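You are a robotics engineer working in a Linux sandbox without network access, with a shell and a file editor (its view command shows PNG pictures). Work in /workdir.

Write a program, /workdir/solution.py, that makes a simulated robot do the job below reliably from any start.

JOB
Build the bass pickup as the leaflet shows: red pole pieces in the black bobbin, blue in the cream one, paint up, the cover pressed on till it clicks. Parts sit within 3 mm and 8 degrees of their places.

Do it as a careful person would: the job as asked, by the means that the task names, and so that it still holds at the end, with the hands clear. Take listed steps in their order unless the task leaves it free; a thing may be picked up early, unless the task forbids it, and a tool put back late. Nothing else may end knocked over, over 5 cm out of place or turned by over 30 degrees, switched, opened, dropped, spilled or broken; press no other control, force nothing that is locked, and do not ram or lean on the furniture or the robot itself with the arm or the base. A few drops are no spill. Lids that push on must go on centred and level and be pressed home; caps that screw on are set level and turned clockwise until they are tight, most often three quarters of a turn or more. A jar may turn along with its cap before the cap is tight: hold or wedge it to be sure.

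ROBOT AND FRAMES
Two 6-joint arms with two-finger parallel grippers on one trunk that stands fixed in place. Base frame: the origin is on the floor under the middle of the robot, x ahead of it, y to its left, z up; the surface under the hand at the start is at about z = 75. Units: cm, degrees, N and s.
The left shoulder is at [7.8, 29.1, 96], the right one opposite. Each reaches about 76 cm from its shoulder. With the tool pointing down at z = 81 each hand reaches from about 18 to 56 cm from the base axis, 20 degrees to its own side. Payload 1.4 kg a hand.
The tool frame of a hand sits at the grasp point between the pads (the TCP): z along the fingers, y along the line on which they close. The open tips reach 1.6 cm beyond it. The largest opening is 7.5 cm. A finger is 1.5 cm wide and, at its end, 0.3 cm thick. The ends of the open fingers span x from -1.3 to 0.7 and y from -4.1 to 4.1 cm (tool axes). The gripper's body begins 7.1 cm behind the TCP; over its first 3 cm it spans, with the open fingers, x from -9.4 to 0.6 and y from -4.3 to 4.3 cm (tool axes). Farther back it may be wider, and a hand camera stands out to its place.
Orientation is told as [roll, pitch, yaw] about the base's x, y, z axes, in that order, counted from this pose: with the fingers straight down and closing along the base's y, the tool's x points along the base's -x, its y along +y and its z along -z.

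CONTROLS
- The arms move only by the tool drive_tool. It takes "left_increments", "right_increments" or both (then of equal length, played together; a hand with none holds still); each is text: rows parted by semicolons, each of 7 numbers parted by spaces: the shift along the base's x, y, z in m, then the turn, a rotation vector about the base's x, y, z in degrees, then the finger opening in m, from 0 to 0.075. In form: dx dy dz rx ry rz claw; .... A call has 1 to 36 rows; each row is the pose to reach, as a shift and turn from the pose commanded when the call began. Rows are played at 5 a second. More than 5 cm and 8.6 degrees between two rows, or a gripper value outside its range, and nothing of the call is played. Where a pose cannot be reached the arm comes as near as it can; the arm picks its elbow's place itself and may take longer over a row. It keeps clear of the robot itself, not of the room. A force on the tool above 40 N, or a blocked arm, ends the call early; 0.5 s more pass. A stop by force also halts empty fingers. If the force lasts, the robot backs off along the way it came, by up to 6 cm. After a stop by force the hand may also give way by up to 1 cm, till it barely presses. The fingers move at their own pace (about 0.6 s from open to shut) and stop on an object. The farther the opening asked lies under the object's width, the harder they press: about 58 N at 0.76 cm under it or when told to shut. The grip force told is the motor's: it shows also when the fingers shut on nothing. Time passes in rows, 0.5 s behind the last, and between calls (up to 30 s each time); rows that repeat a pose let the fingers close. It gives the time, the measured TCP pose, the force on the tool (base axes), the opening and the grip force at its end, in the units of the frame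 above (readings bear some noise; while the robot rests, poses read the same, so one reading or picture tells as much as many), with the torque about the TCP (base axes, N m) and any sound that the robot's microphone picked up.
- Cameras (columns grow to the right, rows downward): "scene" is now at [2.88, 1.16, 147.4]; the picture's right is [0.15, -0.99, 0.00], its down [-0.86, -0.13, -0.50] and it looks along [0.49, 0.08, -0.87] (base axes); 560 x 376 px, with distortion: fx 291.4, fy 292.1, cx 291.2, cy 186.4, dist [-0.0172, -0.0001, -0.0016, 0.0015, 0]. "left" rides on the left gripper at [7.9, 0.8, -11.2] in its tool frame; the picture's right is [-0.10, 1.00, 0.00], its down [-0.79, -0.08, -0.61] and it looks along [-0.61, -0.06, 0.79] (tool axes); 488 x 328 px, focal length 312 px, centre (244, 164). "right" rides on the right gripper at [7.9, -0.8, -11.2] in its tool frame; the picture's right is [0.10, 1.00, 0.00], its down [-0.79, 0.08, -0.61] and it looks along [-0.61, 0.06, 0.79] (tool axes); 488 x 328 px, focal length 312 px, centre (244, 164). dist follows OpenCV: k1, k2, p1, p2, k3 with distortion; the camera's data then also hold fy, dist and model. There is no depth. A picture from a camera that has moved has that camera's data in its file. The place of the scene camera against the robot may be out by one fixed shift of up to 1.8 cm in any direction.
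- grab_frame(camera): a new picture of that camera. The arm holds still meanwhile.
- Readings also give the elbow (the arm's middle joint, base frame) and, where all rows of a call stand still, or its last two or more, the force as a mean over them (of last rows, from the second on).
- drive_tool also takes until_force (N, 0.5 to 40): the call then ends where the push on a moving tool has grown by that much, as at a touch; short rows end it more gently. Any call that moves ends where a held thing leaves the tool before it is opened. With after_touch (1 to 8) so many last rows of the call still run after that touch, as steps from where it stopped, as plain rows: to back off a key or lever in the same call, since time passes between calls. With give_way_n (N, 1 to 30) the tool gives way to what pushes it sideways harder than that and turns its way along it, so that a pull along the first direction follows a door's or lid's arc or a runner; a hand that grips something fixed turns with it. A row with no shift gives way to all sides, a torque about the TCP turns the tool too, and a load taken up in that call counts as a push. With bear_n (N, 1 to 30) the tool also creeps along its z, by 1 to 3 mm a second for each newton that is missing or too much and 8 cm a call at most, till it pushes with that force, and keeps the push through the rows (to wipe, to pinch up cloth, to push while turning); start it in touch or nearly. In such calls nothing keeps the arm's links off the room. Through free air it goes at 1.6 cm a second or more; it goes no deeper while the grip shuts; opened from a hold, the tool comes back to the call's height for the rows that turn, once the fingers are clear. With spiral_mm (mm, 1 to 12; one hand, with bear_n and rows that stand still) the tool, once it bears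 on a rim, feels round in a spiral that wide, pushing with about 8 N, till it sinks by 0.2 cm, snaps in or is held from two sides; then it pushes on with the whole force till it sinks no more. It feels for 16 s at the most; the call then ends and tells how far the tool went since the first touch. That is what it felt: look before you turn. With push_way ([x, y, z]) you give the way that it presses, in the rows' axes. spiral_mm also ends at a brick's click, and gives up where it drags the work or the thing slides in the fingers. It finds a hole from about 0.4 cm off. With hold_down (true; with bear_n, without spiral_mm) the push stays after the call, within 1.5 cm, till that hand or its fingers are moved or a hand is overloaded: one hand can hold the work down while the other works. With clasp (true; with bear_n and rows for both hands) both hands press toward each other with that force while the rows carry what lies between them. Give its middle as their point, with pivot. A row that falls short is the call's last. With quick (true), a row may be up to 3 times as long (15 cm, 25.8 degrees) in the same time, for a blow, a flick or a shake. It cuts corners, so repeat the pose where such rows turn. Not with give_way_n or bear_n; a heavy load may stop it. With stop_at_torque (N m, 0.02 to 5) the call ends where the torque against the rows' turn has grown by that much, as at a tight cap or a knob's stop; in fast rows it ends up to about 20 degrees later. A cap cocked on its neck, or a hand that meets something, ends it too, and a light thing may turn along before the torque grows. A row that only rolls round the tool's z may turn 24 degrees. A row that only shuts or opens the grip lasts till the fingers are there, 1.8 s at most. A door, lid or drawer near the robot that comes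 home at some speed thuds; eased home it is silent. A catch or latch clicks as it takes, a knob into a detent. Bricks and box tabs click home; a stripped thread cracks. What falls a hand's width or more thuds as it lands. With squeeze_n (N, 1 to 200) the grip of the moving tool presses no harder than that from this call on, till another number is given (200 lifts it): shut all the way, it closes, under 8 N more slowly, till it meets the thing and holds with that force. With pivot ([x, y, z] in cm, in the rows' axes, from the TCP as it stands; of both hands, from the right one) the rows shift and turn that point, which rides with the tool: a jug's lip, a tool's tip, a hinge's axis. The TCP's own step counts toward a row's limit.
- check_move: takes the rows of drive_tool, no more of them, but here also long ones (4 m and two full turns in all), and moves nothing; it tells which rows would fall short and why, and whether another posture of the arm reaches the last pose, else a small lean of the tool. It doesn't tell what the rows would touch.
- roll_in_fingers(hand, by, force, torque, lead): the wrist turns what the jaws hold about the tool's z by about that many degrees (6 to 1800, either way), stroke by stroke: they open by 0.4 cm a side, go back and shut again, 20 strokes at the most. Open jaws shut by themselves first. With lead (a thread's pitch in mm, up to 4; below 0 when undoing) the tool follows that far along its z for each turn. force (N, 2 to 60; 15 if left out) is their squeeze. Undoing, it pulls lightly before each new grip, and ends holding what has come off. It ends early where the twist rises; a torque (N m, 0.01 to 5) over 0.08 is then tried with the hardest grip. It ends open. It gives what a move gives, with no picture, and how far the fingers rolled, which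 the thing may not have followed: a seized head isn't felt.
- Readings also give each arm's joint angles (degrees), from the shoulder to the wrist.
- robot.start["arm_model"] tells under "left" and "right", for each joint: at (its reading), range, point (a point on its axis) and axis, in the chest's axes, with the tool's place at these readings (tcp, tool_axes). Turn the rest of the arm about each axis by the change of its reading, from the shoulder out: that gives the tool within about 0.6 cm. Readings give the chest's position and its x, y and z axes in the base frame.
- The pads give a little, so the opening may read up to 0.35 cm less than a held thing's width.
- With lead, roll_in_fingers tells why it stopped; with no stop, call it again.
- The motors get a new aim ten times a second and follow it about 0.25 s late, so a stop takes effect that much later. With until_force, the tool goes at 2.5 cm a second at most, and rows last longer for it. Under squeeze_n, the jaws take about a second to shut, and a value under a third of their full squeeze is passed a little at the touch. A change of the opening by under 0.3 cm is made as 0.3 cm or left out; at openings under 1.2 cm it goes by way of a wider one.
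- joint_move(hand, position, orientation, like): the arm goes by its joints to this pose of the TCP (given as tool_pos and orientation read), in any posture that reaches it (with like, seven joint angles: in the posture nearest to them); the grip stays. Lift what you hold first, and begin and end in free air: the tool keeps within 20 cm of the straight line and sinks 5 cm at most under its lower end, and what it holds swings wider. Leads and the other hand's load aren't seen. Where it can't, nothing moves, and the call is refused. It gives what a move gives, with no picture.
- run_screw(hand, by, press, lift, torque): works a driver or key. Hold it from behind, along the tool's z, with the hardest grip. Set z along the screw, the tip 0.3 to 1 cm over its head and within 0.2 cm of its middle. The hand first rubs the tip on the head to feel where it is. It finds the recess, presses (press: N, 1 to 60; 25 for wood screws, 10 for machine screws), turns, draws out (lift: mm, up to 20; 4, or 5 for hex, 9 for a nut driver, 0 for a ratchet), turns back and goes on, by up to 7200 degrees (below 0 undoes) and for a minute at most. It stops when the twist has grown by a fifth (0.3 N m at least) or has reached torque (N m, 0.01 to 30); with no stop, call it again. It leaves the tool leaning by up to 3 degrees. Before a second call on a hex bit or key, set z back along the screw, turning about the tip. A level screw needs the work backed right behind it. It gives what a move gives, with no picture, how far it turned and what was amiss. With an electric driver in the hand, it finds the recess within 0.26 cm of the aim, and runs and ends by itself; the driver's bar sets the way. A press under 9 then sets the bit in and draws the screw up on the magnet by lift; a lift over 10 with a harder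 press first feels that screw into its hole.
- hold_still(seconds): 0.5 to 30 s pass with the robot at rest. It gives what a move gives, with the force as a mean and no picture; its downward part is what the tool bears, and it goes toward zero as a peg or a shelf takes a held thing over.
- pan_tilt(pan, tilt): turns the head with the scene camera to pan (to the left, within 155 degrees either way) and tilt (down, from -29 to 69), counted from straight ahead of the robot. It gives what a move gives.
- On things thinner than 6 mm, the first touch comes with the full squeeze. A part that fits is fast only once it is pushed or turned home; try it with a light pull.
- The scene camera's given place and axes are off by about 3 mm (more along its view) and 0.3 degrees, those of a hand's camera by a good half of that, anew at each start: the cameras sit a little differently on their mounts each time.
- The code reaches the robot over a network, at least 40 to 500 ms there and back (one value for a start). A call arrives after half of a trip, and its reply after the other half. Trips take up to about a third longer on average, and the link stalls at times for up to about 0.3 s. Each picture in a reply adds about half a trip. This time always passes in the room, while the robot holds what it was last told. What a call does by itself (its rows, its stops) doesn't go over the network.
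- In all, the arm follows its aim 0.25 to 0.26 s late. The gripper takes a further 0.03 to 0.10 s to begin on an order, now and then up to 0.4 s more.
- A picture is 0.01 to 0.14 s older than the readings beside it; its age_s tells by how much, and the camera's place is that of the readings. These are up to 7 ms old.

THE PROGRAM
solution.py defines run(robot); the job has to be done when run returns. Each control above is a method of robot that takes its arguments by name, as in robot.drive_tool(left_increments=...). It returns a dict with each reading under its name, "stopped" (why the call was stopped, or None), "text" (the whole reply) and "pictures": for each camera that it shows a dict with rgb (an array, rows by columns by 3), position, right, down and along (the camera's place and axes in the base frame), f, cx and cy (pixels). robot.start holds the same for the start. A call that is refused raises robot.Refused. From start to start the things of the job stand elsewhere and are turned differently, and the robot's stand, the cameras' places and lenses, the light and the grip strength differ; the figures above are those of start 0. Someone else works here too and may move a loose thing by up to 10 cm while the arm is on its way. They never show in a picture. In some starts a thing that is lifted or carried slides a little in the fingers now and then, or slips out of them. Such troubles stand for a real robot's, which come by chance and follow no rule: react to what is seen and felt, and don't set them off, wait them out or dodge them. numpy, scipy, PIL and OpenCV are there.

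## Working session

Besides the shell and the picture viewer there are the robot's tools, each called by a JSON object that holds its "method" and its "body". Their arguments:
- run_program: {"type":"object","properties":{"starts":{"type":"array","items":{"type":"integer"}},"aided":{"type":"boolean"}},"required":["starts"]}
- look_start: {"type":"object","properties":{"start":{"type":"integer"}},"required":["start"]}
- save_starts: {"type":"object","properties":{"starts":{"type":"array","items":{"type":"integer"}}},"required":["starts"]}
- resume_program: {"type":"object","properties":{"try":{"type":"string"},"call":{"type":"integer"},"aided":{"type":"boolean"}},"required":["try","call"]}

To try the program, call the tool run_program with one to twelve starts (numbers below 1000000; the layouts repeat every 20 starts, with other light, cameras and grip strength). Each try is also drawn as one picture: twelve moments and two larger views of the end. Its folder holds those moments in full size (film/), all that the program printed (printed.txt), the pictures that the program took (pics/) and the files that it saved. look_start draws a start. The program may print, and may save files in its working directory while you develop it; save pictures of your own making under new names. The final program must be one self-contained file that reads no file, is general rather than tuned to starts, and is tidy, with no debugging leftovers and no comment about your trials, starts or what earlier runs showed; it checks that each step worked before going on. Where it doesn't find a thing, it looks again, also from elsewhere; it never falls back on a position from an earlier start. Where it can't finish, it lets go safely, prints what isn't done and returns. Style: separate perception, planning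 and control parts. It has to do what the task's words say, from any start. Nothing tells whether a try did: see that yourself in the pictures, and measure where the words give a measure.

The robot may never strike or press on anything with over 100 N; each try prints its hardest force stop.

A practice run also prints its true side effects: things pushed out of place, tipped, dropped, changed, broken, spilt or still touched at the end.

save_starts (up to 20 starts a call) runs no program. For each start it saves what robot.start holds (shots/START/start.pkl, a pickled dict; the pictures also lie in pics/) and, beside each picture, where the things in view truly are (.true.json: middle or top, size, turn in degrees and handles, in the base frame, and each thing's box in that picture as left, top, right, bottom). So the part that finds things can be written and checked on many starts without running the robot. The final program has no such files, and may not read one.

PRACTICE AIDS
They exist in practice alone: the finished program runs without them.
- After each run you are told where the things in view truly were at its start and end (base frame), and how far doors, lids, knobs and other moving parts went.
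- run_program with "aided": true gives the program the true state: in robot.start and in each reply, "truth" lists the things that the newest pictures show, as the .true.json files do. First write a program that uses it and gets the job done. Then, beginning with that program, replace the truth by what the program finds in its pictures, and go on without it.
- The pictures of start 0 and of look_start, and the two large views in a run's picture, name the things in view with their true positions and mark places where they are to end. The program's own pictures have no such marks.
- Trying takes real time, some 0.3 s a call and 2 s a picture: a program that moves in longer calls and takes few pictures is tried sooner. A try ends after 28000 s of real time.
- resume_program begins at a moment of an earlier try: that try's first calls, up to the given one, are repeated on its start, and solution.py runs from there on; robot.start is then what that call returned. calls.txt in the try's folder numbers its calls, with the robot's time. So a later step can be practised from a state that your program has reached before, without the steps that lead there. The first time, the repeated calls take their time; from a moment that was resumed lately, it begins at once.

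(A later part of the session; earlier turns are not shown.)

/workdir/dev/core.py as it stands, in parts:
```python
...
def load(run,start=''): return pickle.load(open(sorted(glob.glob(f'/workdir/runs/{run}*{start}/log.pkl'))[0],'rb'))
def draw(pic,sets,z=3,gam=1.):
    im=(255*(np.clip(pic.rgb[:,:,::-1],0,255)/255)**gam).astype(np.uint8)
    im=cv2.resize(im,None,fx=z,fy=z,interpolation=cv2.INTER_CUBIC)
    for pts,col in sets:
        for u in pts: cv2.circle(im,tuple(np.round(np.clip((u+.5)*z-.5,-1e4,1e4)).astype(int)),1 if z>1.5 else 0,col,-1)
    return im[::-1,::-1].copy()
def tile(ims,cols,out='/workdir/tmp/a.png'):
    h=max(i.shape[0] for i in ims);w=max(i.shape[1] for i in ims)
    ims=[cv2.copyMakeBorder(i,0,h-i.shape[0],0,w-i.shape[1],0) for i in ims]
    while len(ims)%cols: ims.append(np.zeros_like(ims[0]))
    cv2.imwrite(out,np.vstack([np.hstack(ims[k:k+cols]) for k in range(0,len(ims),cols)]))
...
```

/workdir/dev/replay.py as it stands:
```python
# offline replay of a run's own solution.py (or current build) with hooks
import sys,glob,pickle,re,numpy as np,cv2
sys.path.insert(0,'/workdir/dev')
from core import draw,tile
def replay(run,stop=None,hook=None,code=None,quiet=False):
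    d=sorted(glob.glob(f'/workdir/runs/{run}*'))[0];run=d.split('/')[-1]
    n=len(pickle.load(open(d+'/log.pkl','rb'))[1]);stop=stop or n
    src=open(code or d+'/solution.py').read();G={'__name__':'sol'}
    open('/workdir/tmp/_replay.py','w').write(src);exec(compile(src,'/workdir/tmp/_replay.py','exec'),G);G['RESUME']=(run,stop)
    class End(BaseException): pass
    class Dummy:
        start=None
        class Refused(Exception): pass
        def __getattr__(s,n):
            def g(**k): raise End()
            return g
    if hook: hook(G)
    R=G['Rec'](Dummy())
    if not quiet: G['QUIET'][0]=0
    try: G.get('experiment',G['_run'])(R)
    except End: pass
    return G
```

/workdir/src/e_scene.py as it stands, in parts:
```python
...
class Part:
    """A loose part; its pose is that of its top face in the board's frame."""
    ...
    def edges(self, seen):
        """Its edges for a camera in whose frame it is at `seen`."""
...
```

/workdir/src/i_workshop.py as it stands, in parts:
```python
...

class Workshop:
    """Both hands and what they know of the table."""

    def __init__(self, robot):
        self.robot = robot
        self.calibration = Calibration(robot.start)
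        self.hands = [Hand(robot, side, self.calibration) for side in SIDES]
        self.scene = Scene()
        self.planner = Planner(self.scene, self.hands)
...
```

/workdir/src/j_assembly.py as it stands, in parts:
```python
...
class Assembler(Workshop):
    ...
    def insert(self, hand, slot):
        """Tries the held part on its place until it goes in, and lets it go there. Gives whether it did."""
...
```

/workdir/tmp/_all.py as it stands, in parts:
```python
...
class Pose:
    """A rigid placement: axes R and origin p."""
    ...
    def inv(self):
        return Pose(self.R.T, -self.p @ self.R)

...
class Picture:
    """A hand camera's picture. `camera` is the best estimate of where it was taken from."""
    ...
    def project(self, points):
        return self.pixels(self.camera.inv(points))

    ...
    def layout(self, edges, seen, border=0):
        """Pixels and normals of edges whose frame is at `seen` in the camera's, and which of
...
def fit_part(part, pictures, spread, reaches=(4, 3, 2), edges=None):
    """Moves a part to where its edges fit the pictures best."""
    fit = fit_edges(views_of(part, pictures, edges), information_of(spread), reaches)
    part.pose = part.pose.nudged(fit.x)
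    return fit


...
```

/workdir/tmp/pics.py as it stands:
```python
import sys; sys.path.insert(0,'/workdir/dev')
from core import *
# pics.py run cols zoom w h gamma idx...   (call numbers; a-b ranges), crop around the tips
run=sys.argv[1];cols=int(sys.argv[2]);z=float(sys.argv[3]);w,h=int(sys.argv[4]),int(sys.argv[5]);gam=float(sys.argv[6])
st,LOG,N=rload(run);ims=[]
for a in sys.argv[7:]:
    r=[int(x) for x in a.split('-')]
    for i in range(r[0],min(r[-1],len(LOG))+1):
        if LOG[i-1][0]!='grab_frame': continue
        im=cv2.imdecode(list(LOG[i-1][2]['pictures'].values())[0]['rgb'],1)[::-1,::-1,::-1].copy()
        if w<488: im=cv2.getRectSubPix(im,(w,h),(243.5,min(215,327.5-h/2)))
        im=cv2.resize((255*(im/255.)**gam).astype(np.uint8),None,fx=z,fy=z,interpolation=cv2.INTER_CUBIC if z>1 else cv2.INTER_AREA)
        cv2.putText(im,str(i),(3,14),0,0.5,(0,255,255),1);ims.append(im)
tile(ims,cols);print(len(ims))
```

```bash
cd /workdir && grep -v "  ray\|track\|found\|trial" runs/020_start10/printed.txt | cut -c1-120 | head -150
```

```text
[43] PLAN black bobbin True left 5.94 yaw -90.04 pitch -0.1 roll -1.29 3.6
[49] pick error [ 0.19 -0.1  -0.15] lag 2.56
[51] grasp SLID [-0.8 -0.  -1.7 -0.2 -0.7  0.4] 128 173 0 43 67 [-0.8 -0.  -1.7 -0.2 -0.7  0.4] 2.28
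[60] PECK [-0.41 -0.47 10.76] sunk 5.13 lag 0.24 [ 0.1 -0.  -0.1] aim [0. 0.]
[62] lowered 0.1 [-0.  -0.2  0.9 -0.3  0.1  0.3] 2.69 []
[65] in place [ 0.  -0.  -0.5 -1.4 -0.2  0. ] 187 217 0
[65] PLAN cream bobbin True left 3.73 yaw 65.59 pitch -0.0 roll 0.0 3.6
[70] pick error [ 0.48  0.56 -0.69] lag 1.67
[72] grasp  [-0.5  0.1 -0.4 -0.  -0.5  0.1] 158 174 0 95 96 [-0.5  0.1 -0.4  0.4 -0.9  0.1] 2.28
[79] grasp  [ 1.   0.2  0.5 -0.   0.2  0.1] 140 173 0 76 82 [ 0.4  0.1  1.5  0.8 -0.2  0.1] 2.28
[81] PECK [-0.01  0.41 10.24] sunk 5.58 lag -0.31 [ 0.2 -0.1  0.2] aim [0. 0.]
[83] lowered 0.9 [ 0.   0.3  9.7  0.2 -0.1  0.3] 3.37 []
[86] in place [-0.3 -0.5  1.3  0.2  0.  -0.1] 194 214 0
[86] PLAN red pole True left 8.43 yaw -12.98 pitch -10.0 roll 0.0 2.3
[91] pick error [2.62 0.13 5.26] lag 3.03
[93] pick error [-0.11  0.35 -0.27] lag 2.35
[95] grasp  [-1.  -0.  -0.2  0.  -0.  -0. ] 21 23 0.68 39 40 [-0.6 -0.  -1.4  0.   1.9 -0. ] 0.8
[104] PECK [-0.11  0.13  8.48] sunk 3.48 lag 2.51 [-0.4  0.3 -0. ] aim [0. 0.]
[106] lowered 0.2 [ 0.1  0.2  8.3 -0.5  0.3 -0. ] 9.05 []
[113] PECK [0.17 0.52 4.5 ] sunk 7.48 lag -0.94 [-0.2  0.2  0. ] aim [0. 0.]
[113] lowered 0.6 [ 0.2  0.6  4.5 -0.2  0.2  0. ] 1.62 []
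[116] in place [-0.1 -0.2  1.  -1.8 -0.2  0. ] 63 81 0.82
[116] PLAN red pole True left 5.93 yaw -16.17 pitch 0.0 roll 0.0 2.3
[121] pick error [-0.26  0.9   1.12] lag 2.83
[128] LOOK 226 260 [ 0.6  2.3 -4.   0.1  0.6  0.2]
[132] PECK [ 0.09 -0.37  5.18] sunk 6.78 lag 0.47 [ 0.3 -0.4 -0.3] aim [0. 0.]
[134] grasp  [ 0.  0.  0. -0.  0.  0.] 13 24 0.74 34 40 [ 0.5 -0.   1.4  0.  -6.4  0. ] 0.8
[134] lowered 0.1 [-1.  -0.7 -0.6 -0.1  0.3 -0.1] 4.1 []
[137] in place [-0.3  0.1 -0.8  0.1  0.5 -0. ] 45 79 0.77
[137] PLAN red pole True left 6.18 yaw -23.15 pitch 0.0 roll 0.0 2.3
[142] pick error [ 0.45 -0.23 -1.12] lag 1.57
[144] grasp  [ 0.6 -0.   0.1  0.   0.  -0. ] 23 23 0.73 44 45 [ 0.5 -0.1  0.3  0.  -0.1 -0. ] 0.8
[153] PECK [-0.12 -0.22  5.71] sunk 6.27 lag 0.52 [-0.3  0.1 -0.1] aim [0. 0.]
[155] lowered 0.2 [ 0.  -0.1  1.7 -0.2  0.1 -0.1] 3.19 []
[158] in place [-0.2  0.1 -0.1  0.1  0.5  0. ] 51 78 0.82
[158] PLAN red pole True left 2.02 yaw -1.47 pitch 0.0 roll 0.0 2.3
[163] LOOK 14 14 [-1.4 -0.2 -1.2  0.1  0.6 -0.2]
[163] pick error [ 1.65  0.68 -2.12] lag 1.79
[165] LOOK 14 14 [ 0. -0. -0.  0.  0.  0.]
[165] pick error [ 0.09 -0.1   0.99] lag 3.54
[167] grasp  [-0.7 -0.  -0.1  0.  -0.   0. ] 21 21 0.62 38 38 [-0.5 -0.1 -0.4  0.1 -0.6  0. ] 0.8
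[176] grasp  [-0.4 -0.  -0.1  0.  -0.   0. ] 12 22 0.68 32 37 [ 1.4 -0.1 -1.7  0.   8.  -0. ] 0.8
[176] PECK [0.26 0.35 4.74] sunk 7.24 lag -0.18 [-0.2 -0.   0. ] aim [0. 0.]
[178] grasp SLID [ 0.1 -0.1  0.8 -0.  -7.2 -0. ] 18 21 0.74 28 40 [ 0.1 -0.1  0.8 -0.  -7.2 -0. ] 0.8
[178] lowered 0.1 [-0.2  1.   0.9 -7.2 -1.6 -0.1] 2.94 []
[181] in place [-0.1  0.1 -0.1  0.2 -0.1 -0. ] 58 79 0.82
[181] PLAN blue pole True left 11.6 yaw -31.87 pitch -20.0 roll 0.0 2.3
[186] pick error [ 0.7  -0.59  2.51] lag 3.24
[188] pick error [-0.66  0.45 -0.96] lag 2.16
[190] grasp  [ 1.3 -0.   0.1  0.   0.  -0. ] 27 28 0.58 38 40 [ 1.9 -0.  -1.2  0.   2.3 -0. ] 0.8
[199] PECK [-1.73  0.25 11.92] sunk 0.05 lag 4.03 [ 0.3 -0.1  0.1] aim [0. 0.]
[201] PECK [-0.47  1.19 11.89] sunk 0.08 lag 4.05 [0.3 0.  0.1] aim [-0.03 -0.01]
[203] LOOK 189 247 [ 1.  -1.8 -3.7 -0.4 -0.1 -0.1]
[203] PECK [ 1.38 -1.76  4.29] sunk 7.7 lag -0.54 [-0.1  0.   0.2] aim [-0.03 -0.01]
[205] LOOK 175 240 [-1.7  1.8  3.4  0.5  0.2  0.2]
[205] lowered 0.2 [-0.1  0.4  5.1  0.4  0.2  0.4] 2.69 []
[208] in place [ 0.2  0.1  1.8 -0.6  0.4 -0. ] 50 80 0.69
[208] PLAN blue pole True right 6.25 yaw 9.64 pitch -10.0 roll 0.0 2.3
[214] pick error [ 0.75 -0.55  0.21] lag 2.7
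[216] grasp  [-0.6  0.  -0.1 -0.  -0.   0. ] 20 24 0.81 43 47 [-0.3  0.1 -0.8  0.   0.2 -0. ] 0.8
[225] PECK [-0.37 -1.06 11.64] sunk 0.35 lag 5.24 [ 0.1 -0.1  0.1] aim [0. 0.]
[227] PECK [0.39 0.55 5.75] sunk 6.24 lag 0.34 [-0.  -0.2  0.4] aim [0.05 0.02]
[229] lowered 0.1 [ 0.4  0.5  1.8 -0.  -0.2  0.4] 3.44 []
[232] in place [0.1 0.1 2.2 1.4 0.1 0. ] 46 78 0.65
[239] press 2.27 [-1.29  0.99  2.51] [1.5, -0.7, 2.4] []
[240] press 5.77 [-1.29  1.01  2.36] [2.5, -2.8, 8.0] []
[241] press 9.67 [-1.32  1.    2.25] [4.6, -4.2, 14.9] []
[243] in place [ 0.2 -0.1  0.8 -0.8 -0.6  0. ] 58 79 0.67
[243] PLAN blue pole True right 6.56 yaw 19.76 pitch -10.0 roll 0.0 2.3
[249] pick error [-1.05 -0.44  0.  ] lag 1.33
[260] PECK [-0.01 -0.56 11.04] sunk 0.96 lag 4.79 [ 0.1 -0.   0. ] aim [0. 0.]
[262] PECK [-0.15 -0.26  3.52] sunk 8.47 lag -0.46 [-0.   0.2  0.3] aim [0.04 0.06]
[264] lowered 0.2 [ 0.1 -0.1  3.   0.   0.2  0.4] 2.47 []
[267] in place [-0.   0.2  2.4  0.2  0.1  0. ] 45 79 0.66
[274] press 3.09 [-1.21 -0.92  2.46] [-1.3, 0.7, 2.5] []
[275] press 6.19 [-1.34 -0.9   2.28] [6.1, -4.8, 10.6] []
[276] press 10.19 [-1.32 -0.84  2.18] [4.7, -5.4, 15.0] []
[278] in place [-0.2 -0.4  0.8 -1.6 -0.5  0. ] 58 80 0.63
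[278] PLAN blue pole True right 4.01 yaw 2.73 pitch -10.0 roll 0.0 2.3
[284] pick error [-0.32  0.43 -0.17] lag 1.54
[286] grasp  [-1.2  0.  -0.2 -0.  -0.   0. ] 21 22 0.75 41 43 [-0.8  0.1 -0.6 -0.  -1.9  0. ] 0.8
[295] PECK [-0.23  0.04  6.17] sunk 5.82 lag 1.02 [-0.2  0.   0.2] aim [0. 0.]
[297] lowered 0.2 [-0.5  0.8  2.8  0.   0.1  0.2] 3.75 []
[300] in place [ 0.1  0.   0.7  0.9 -0.1 -0. ] 50 80 0.71
[300] PLAN black cover True right 10.28 yaw 89.96 pitch -10.0 roll -0.0 6.6
[305] pick error [-0.72 -0.01 -0.2 ] lag 2.53
[307] grasp SLID [ 0.6  0.  -2.7  0.5 -0.1  0.2] 221 225 0 112 142 [ 0.6  0.  -2.7  0.5 -0.1  0.2] 5.21
[316] grasp SLID [-0.2 -0.  -0.4 -0.3  3.4  0. ] 208 225 0 69 129 [-0.2 -0.  -0.4 -0.3  3.4  0. ] 5.21
[316] LOOK 13 14 [ 0.2  4.5  4.   0.9 -0.8  0.4]
[316] PECK [ 1.35  5.87 14.74] sunk -4.89 lag 2.67 [-2.3 -0.6  0.4] aim [0. 0.]
[318] LOOK 14 17 [ 0.  0. -0.  0.  0. -0.]
[318] PECK [ 1.43  2.34 12.98] sunk -1.89 lag 1.96 [ 0.5 -1.   0. ] aim [-0.06 -0.05]
[323] LOOK 14 17 [-0.2  3.1  1.4  0.4 -0.3  0.4]
[325] grasp SLID [-0.5 -0.  -0.4 -0.   4.6  0. ] 216 226 0 6 137 [-0.5 -0.  -0.4 -0.   4.6  0. ] 5.21
[325] PECK [ 0.08 -3.9   7.43] sunk 0.39 lag 2.77 [-4.8  0.4 -0.2] aim [0. 0.]
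[328] LOOK 12 16 [-0.  0.  0.  0.  0.  0.]
[332] LOOK 14 15 [ 1.1  3.1  1.9  0.6 -0.6  0.3]
[332] PECK [ 1.55  2.7  12.1 ] sunk -0.54 lag 3.65 [ 0.3 -0.4  0.2] aim [0. 0.]
[334] PECK [-1.41 -1.75  9.52] sunk 1.93 lag 3.58 [-0.6  0.2  0.1] aim [-0.    0.02]
[336] PECK [ 1.95 -2.17 10.96] sunk 0.69 lag 3.54 [-0.4 -0.1 -0.2] aim [-0.    0.02]
[338] PECK [-1.94  0.    9.38] sunk 2.35 lag 3.27 [-0.3  0.1  0.2] aim [-0.    0.02]
[340] PECK [ 0.78 -4.4   7.48] sunk 3.72 lag 3.05 [-0.8  0.3 -0.4] aim [0.11 0.03]
[342] grasp SLID [-0.  -0.  -0.4 -0.1  3.4  0.1] 207 223 0 29 129 [-0.  -0.  -0.4 -0.1  3.4  0.1] 5.21
[342] PECK [ 0.49 -2.33  7.71] sunk 1.04 lag 4.44 [-3.7  0.4  0.1] aim [0.11 0.03]
[345] LOOK 14 20 [-0.  0.  0. -0.  0. -0.]
[347] LOOK 16 30 [-0. -0. -0. -0.  0. -0.]
[349] PECK [ 0.9  -2.1  11.39] sunk -0.02 lag 5.48 [-0.5  0.4 -0.2] aim [0. 0.]
[349] set down [ 7.  -5.   2.1] 0 pitch -26.32
[352] LOOK 114 198 [-0.  0.  0.  0.  0. -0.]
[354] LOOK 105 192 [ 0.  0. -0. -0.  0. -0.]
[354] down -0.05 0 0.26
[362] inspected black cover [ 7.06 -5.    1.05] [0.11 0.08 0.04] 0 [-0.  0.  1.] 0.88
[362] PLAN black cover True right 16.76 yaw 91.66 pitch -30.0 roll -0.0 6.6
[367] pick error [-0.21 -0.76 -0.42] lag 2.08
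[369] grasp SLID [ 2.2  0.1 -3.6  0.4  0.2 -0.3] 205 225 0 71 125 [ 2.2  0.1 -3.6  0.4  0.2 -0.3] 5.21
[374] grasp SLID [ 3.3 -0.   5.5 -0.5 -0.9  0.6] 205 231 0 -41 122 [ 3.3 -0.   5.5 -0.5 -0.9  0.6] 5.21
[374] LOOK 13 20 [ 0. -0.  0. -0.  0. -0.]
[376] LOOK 7 10 [-0.  0. -0. -0.  0. -0.]
[379] LOOK 12 17 [-0.  0. -0.  0. -0.  0.]
[381] LOOK 16 18 [-2.4 -5.5 -4.6 -1.1  1.  -0.4]
[383] grasp SLID [ 1.7 -0.   3.  -0.4  4.8  0.3] 223 234 0 19 140 [ 1.7 -0.   3.  -0.4  4.8  0.3] 5.17
[383] LOOK 0 0 [ 2.5  5.5  4.6  1.1 -1.   0.4]
[383] PECK [ 0.9   8.53 13.52] sunk -4.0 lag 4.14 [-2.9  0.1  0.8] aim [0. 0.]
[386] LOOK 10 14 [-0.  0.  0. -0. -0.  0.]
[388] LOOK 12 14 [ 0. -0.  0.  0.  0.  0.]
[390] LOOK 12 13 [ 0.  0. -0. -0. -0. -0.]
[390] PECK [-0.21  0.18  6.48] sunk 4.96 lag 0.43 [-0.5  0.3  0. ] aim [0. 0.]
[392] LOOK 12 13 [ 0. -0. -0.  0. -0.  0.]
[392] lowered 0.1 [-0.1  0.5  2.1 -0.5  0.3  0.1] 2.63 []
[395] in place [-0.3 -1.2  2.6 -0.2 -0.1 -0.7] 181 223 0
[402] press 3.34 [-0.06 -0.05  2.6 ] [0.0, -0.4, 2.1] []
[403] press 4.64 [-0.09  0.    2.24] [-7.2, 5.3, 3.7] []
[404] press 8.64 [-0.15  0.    2.14] [5.5, -4.9, 12.6] []
[405] press 12.44 [-0.14  0.07  2.02] [2.0, -2.6, 17.9] []
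[406] press 15.34 [-0.17  0.02  1.81] [-2.2, 0.6, 20.7] ['heard: snap']
[407] press 18.74 [-0.3   0.08  1.66] [2.1, -0.3, 25.4] []
[408] press 22.04 [-0.36  0.14  1.49] [-0.1, -0.7, 29.2] []
[409] press 22.74 [-0.49  0.23  1.07] [-3.0, 2.0, 32.0] []
[410] press 26.84 [-0.5   0.27  0.98] [5.8, -4.1, 37.6] []
Traceback (most recent call last):
  File "solution.py", line 2034, in run
    try: globals().get('experiment',_run)(R)
         ~~~~~~~~~~~~~~~~~~~~~~~~~~~~~~~~^^^
  File "solution.py", line 2043, in experiment
    for s in todo: A.fit(s)
                   ~~~~~^^^
  File "solution.py", line 1966, in fit
    hand, clicked = self.press(part, height, 32 if part.kind == "cover" else 8)
                    ~~~~~~~~~~^^^^^^^^^^^^^^^^^^^^^^^^^^^^^^^^^^^^^^^^^^^^^^^^^
  File "solution.py", line 1936, in press
```

View /workdir/runs/020_start10/film.png

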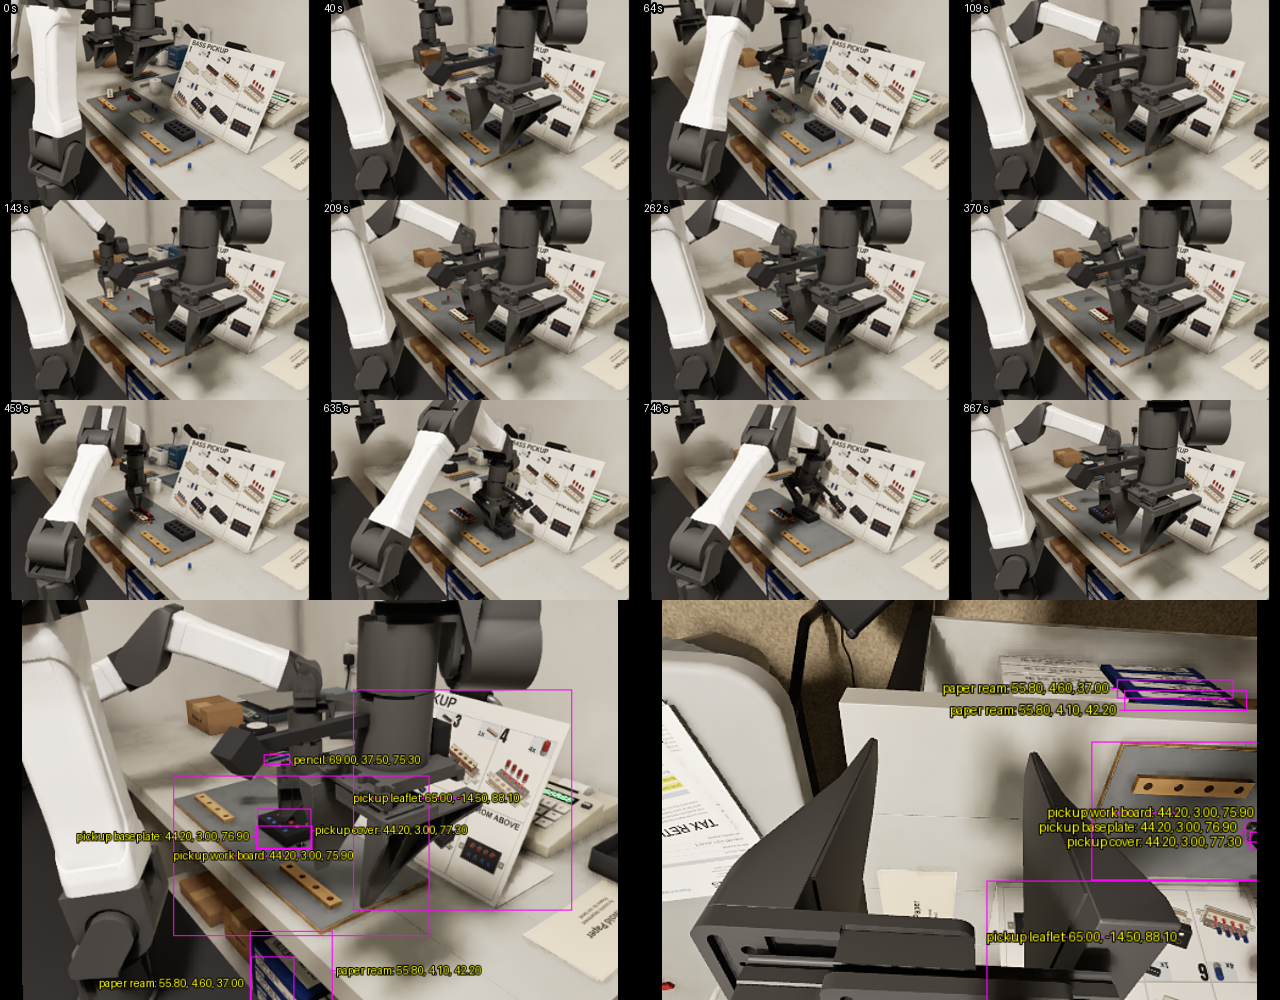

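```bash
cd /workdir && cp -r src bak/src_c4b && python3 tmp/pics.py 020 3 0.9 488 328 0.7 305 307 312 314 316 318 374 390 395
```

```text
9
```

View /workdir/tmp/a.png

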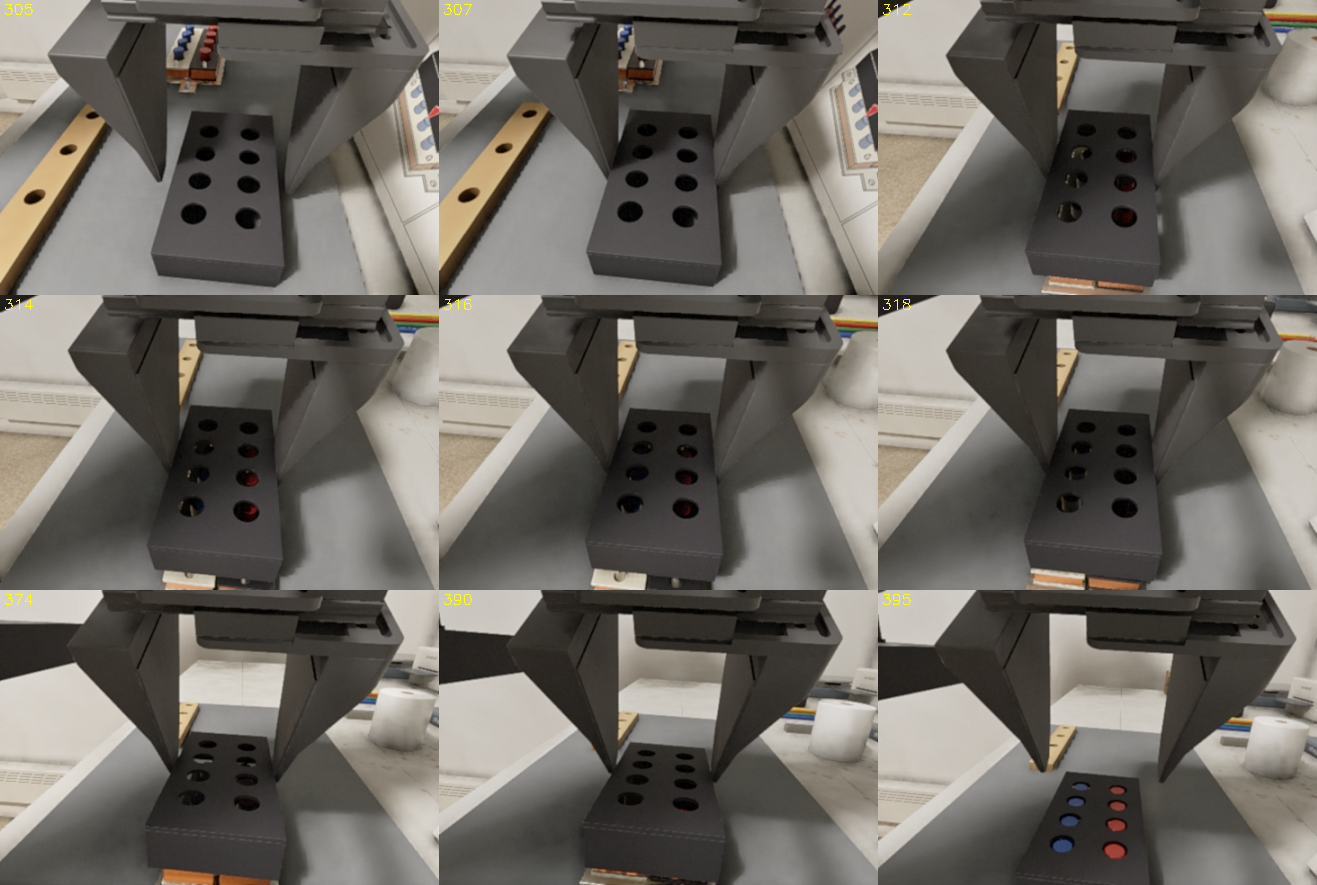

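```bash
cd /workdir && cat > tmp/d5.py <<'E'
# dump all looks of a run: pictures with cameras and the scene at that time
import sys; sys.path.insert(0,'/workdir/dev')
from replay import *
data={}
def hook(G):
    W=G['Workshop'];o=W.look
    def look(s,hand,*a,**k):
        p=o(s,hand,*a,**k)
        data[len(G['LOG'])]=(p.rgb.astype(np.uint8),p.clear,p.focal,p.centre,p.camera.R,p.camera.p,G['_plain'](s.scene));return p
    W.look=look
try: replay(sys.argv[1],hook=hook,quiet=True)
except Exception as e: print(e)
pickle.dump(data,open('/workdir/tmp/looks_%s.pkl'%sys.argv[1],'wb'))
E
python3 tmp/d5.py 020 | tail -1
cat >> dev/core.py <<'E'
def looks(run):
    D=pickle.load(open(f'/workdir/tmp/looks_{run}.pkl','rb'))
    def get(n):
        rgb,clear,f,c,R,p,sc=D[n]
        P=Picture(dict(rgb=rgb,f=f,cx=c[0]+.5,cy=c[1]+.5,right=R[:,0],down=R[:,1],along=R[:,2],position=p));P.clear=clear;P.parts=[]
        for k,col,R,p,fitted in sc: P.parts.append(Part(k,col,Pose(R,p)));P.parts[-1].fitted=fitted
        return P
    get.keys=sorted(D);return get
tw=lambda t:np.round(np.r_[t[:3]*10,np.degrees(t[3:])],1)
E
cat > tmp/d6.py <<'E'
import sys; sys.path.insert(0,'/workdir/dev')
from core import *
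L=looks('020');print([k for k in L.keys if 300<k<370 or k<75])
ims=[]
for ns,name in(((303,305),'black cover'),((358,360,362,365,367),'black cover'),((47,49),'black bobbin'),((68,70),'cream bobbin')):
  for n in ns:
    P=L(n);part=[p for p in L(ns[-1]).parts if str(p)==name][0]
    f=fit_part(part,[P],(.3,.3,.3,2,2,2),(5,3,2,2));print(n,name,tw(f.x),f.matched,f.shown)
    if n in(305,362,49,70):
        seen=P.camera.inv@part.pose;px,_,u=P.layout(part.edges(seen),seen);im=draw(P,[(px[u],(0,255,0))],3.2,.6);c=(np.array([487,327])-P.project(part.middle))*3.2
        ims.append(cv2.getRectSubPix(im,(620,640),(float(c[0]),float(c[1]))))
tile(ims,2)
E
python3 tmp/d6.py
```

```text
the left hand was stopped: stopped in row 3 (left hand): the force on the tool passed its limit at 41 N (the readings are from after the stop); the commanded pose is now the measured one
[6, 8, 10, 12, 14, 16, 18, 20, 22, 27, 29, 31, 33, 35, 37, 39, 41, 43, 47, 49, 51, 53, 56, 58, 60, 62, 65, 68, 70, 72, 74, 303, 305, 307, 309, 312, 314, 316, 318, 321, 323, 325, 328, 330, 332, 334, 336, 338, 340, 342, 345, 347, 349, 352, 354, 358, 360, 362, 365, 367, 369]
303 black cover [ 0.1 -0.9  1.3  0.2 -0.4  0.1] 236 238
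305 black cover [ 0.2 -0.8  1.   0.5 -0.4 -0. ] 245 253
358 black cover [ 0.3 -2.6  1.3  0.4 -0.1 -0.2] 208 214
360 black cover [ 0.2 -3.1  0.5  0.3 -0.3  0. ] 266 292
362 black cover [ 0.9 -2.8  1.2 -0.6 -0.6 -0.3] 212 218
365 black cover [ 0.2 -2.8  1.7 -0.  -0.2 -0.1] 235 252
367 black cover [ 0.2 -3.   1.9 -0.2 -0.3 -0.2] 224 253
47 black bobbin [ 0.   0.1  0.2  0.1 -0.7 -0. ] 169 217
49 black bobbin [-0.2 -0.7 -1.6 -0.9 -0.8  0.3] 159 217
68 cream bobbin [-0.  -0.1  0.2  0.5  0.   0. ] 206 217
70 cream bobbin [ 0.   0.1 -0.4  0.5 -0.2  0.2] 201 217
```

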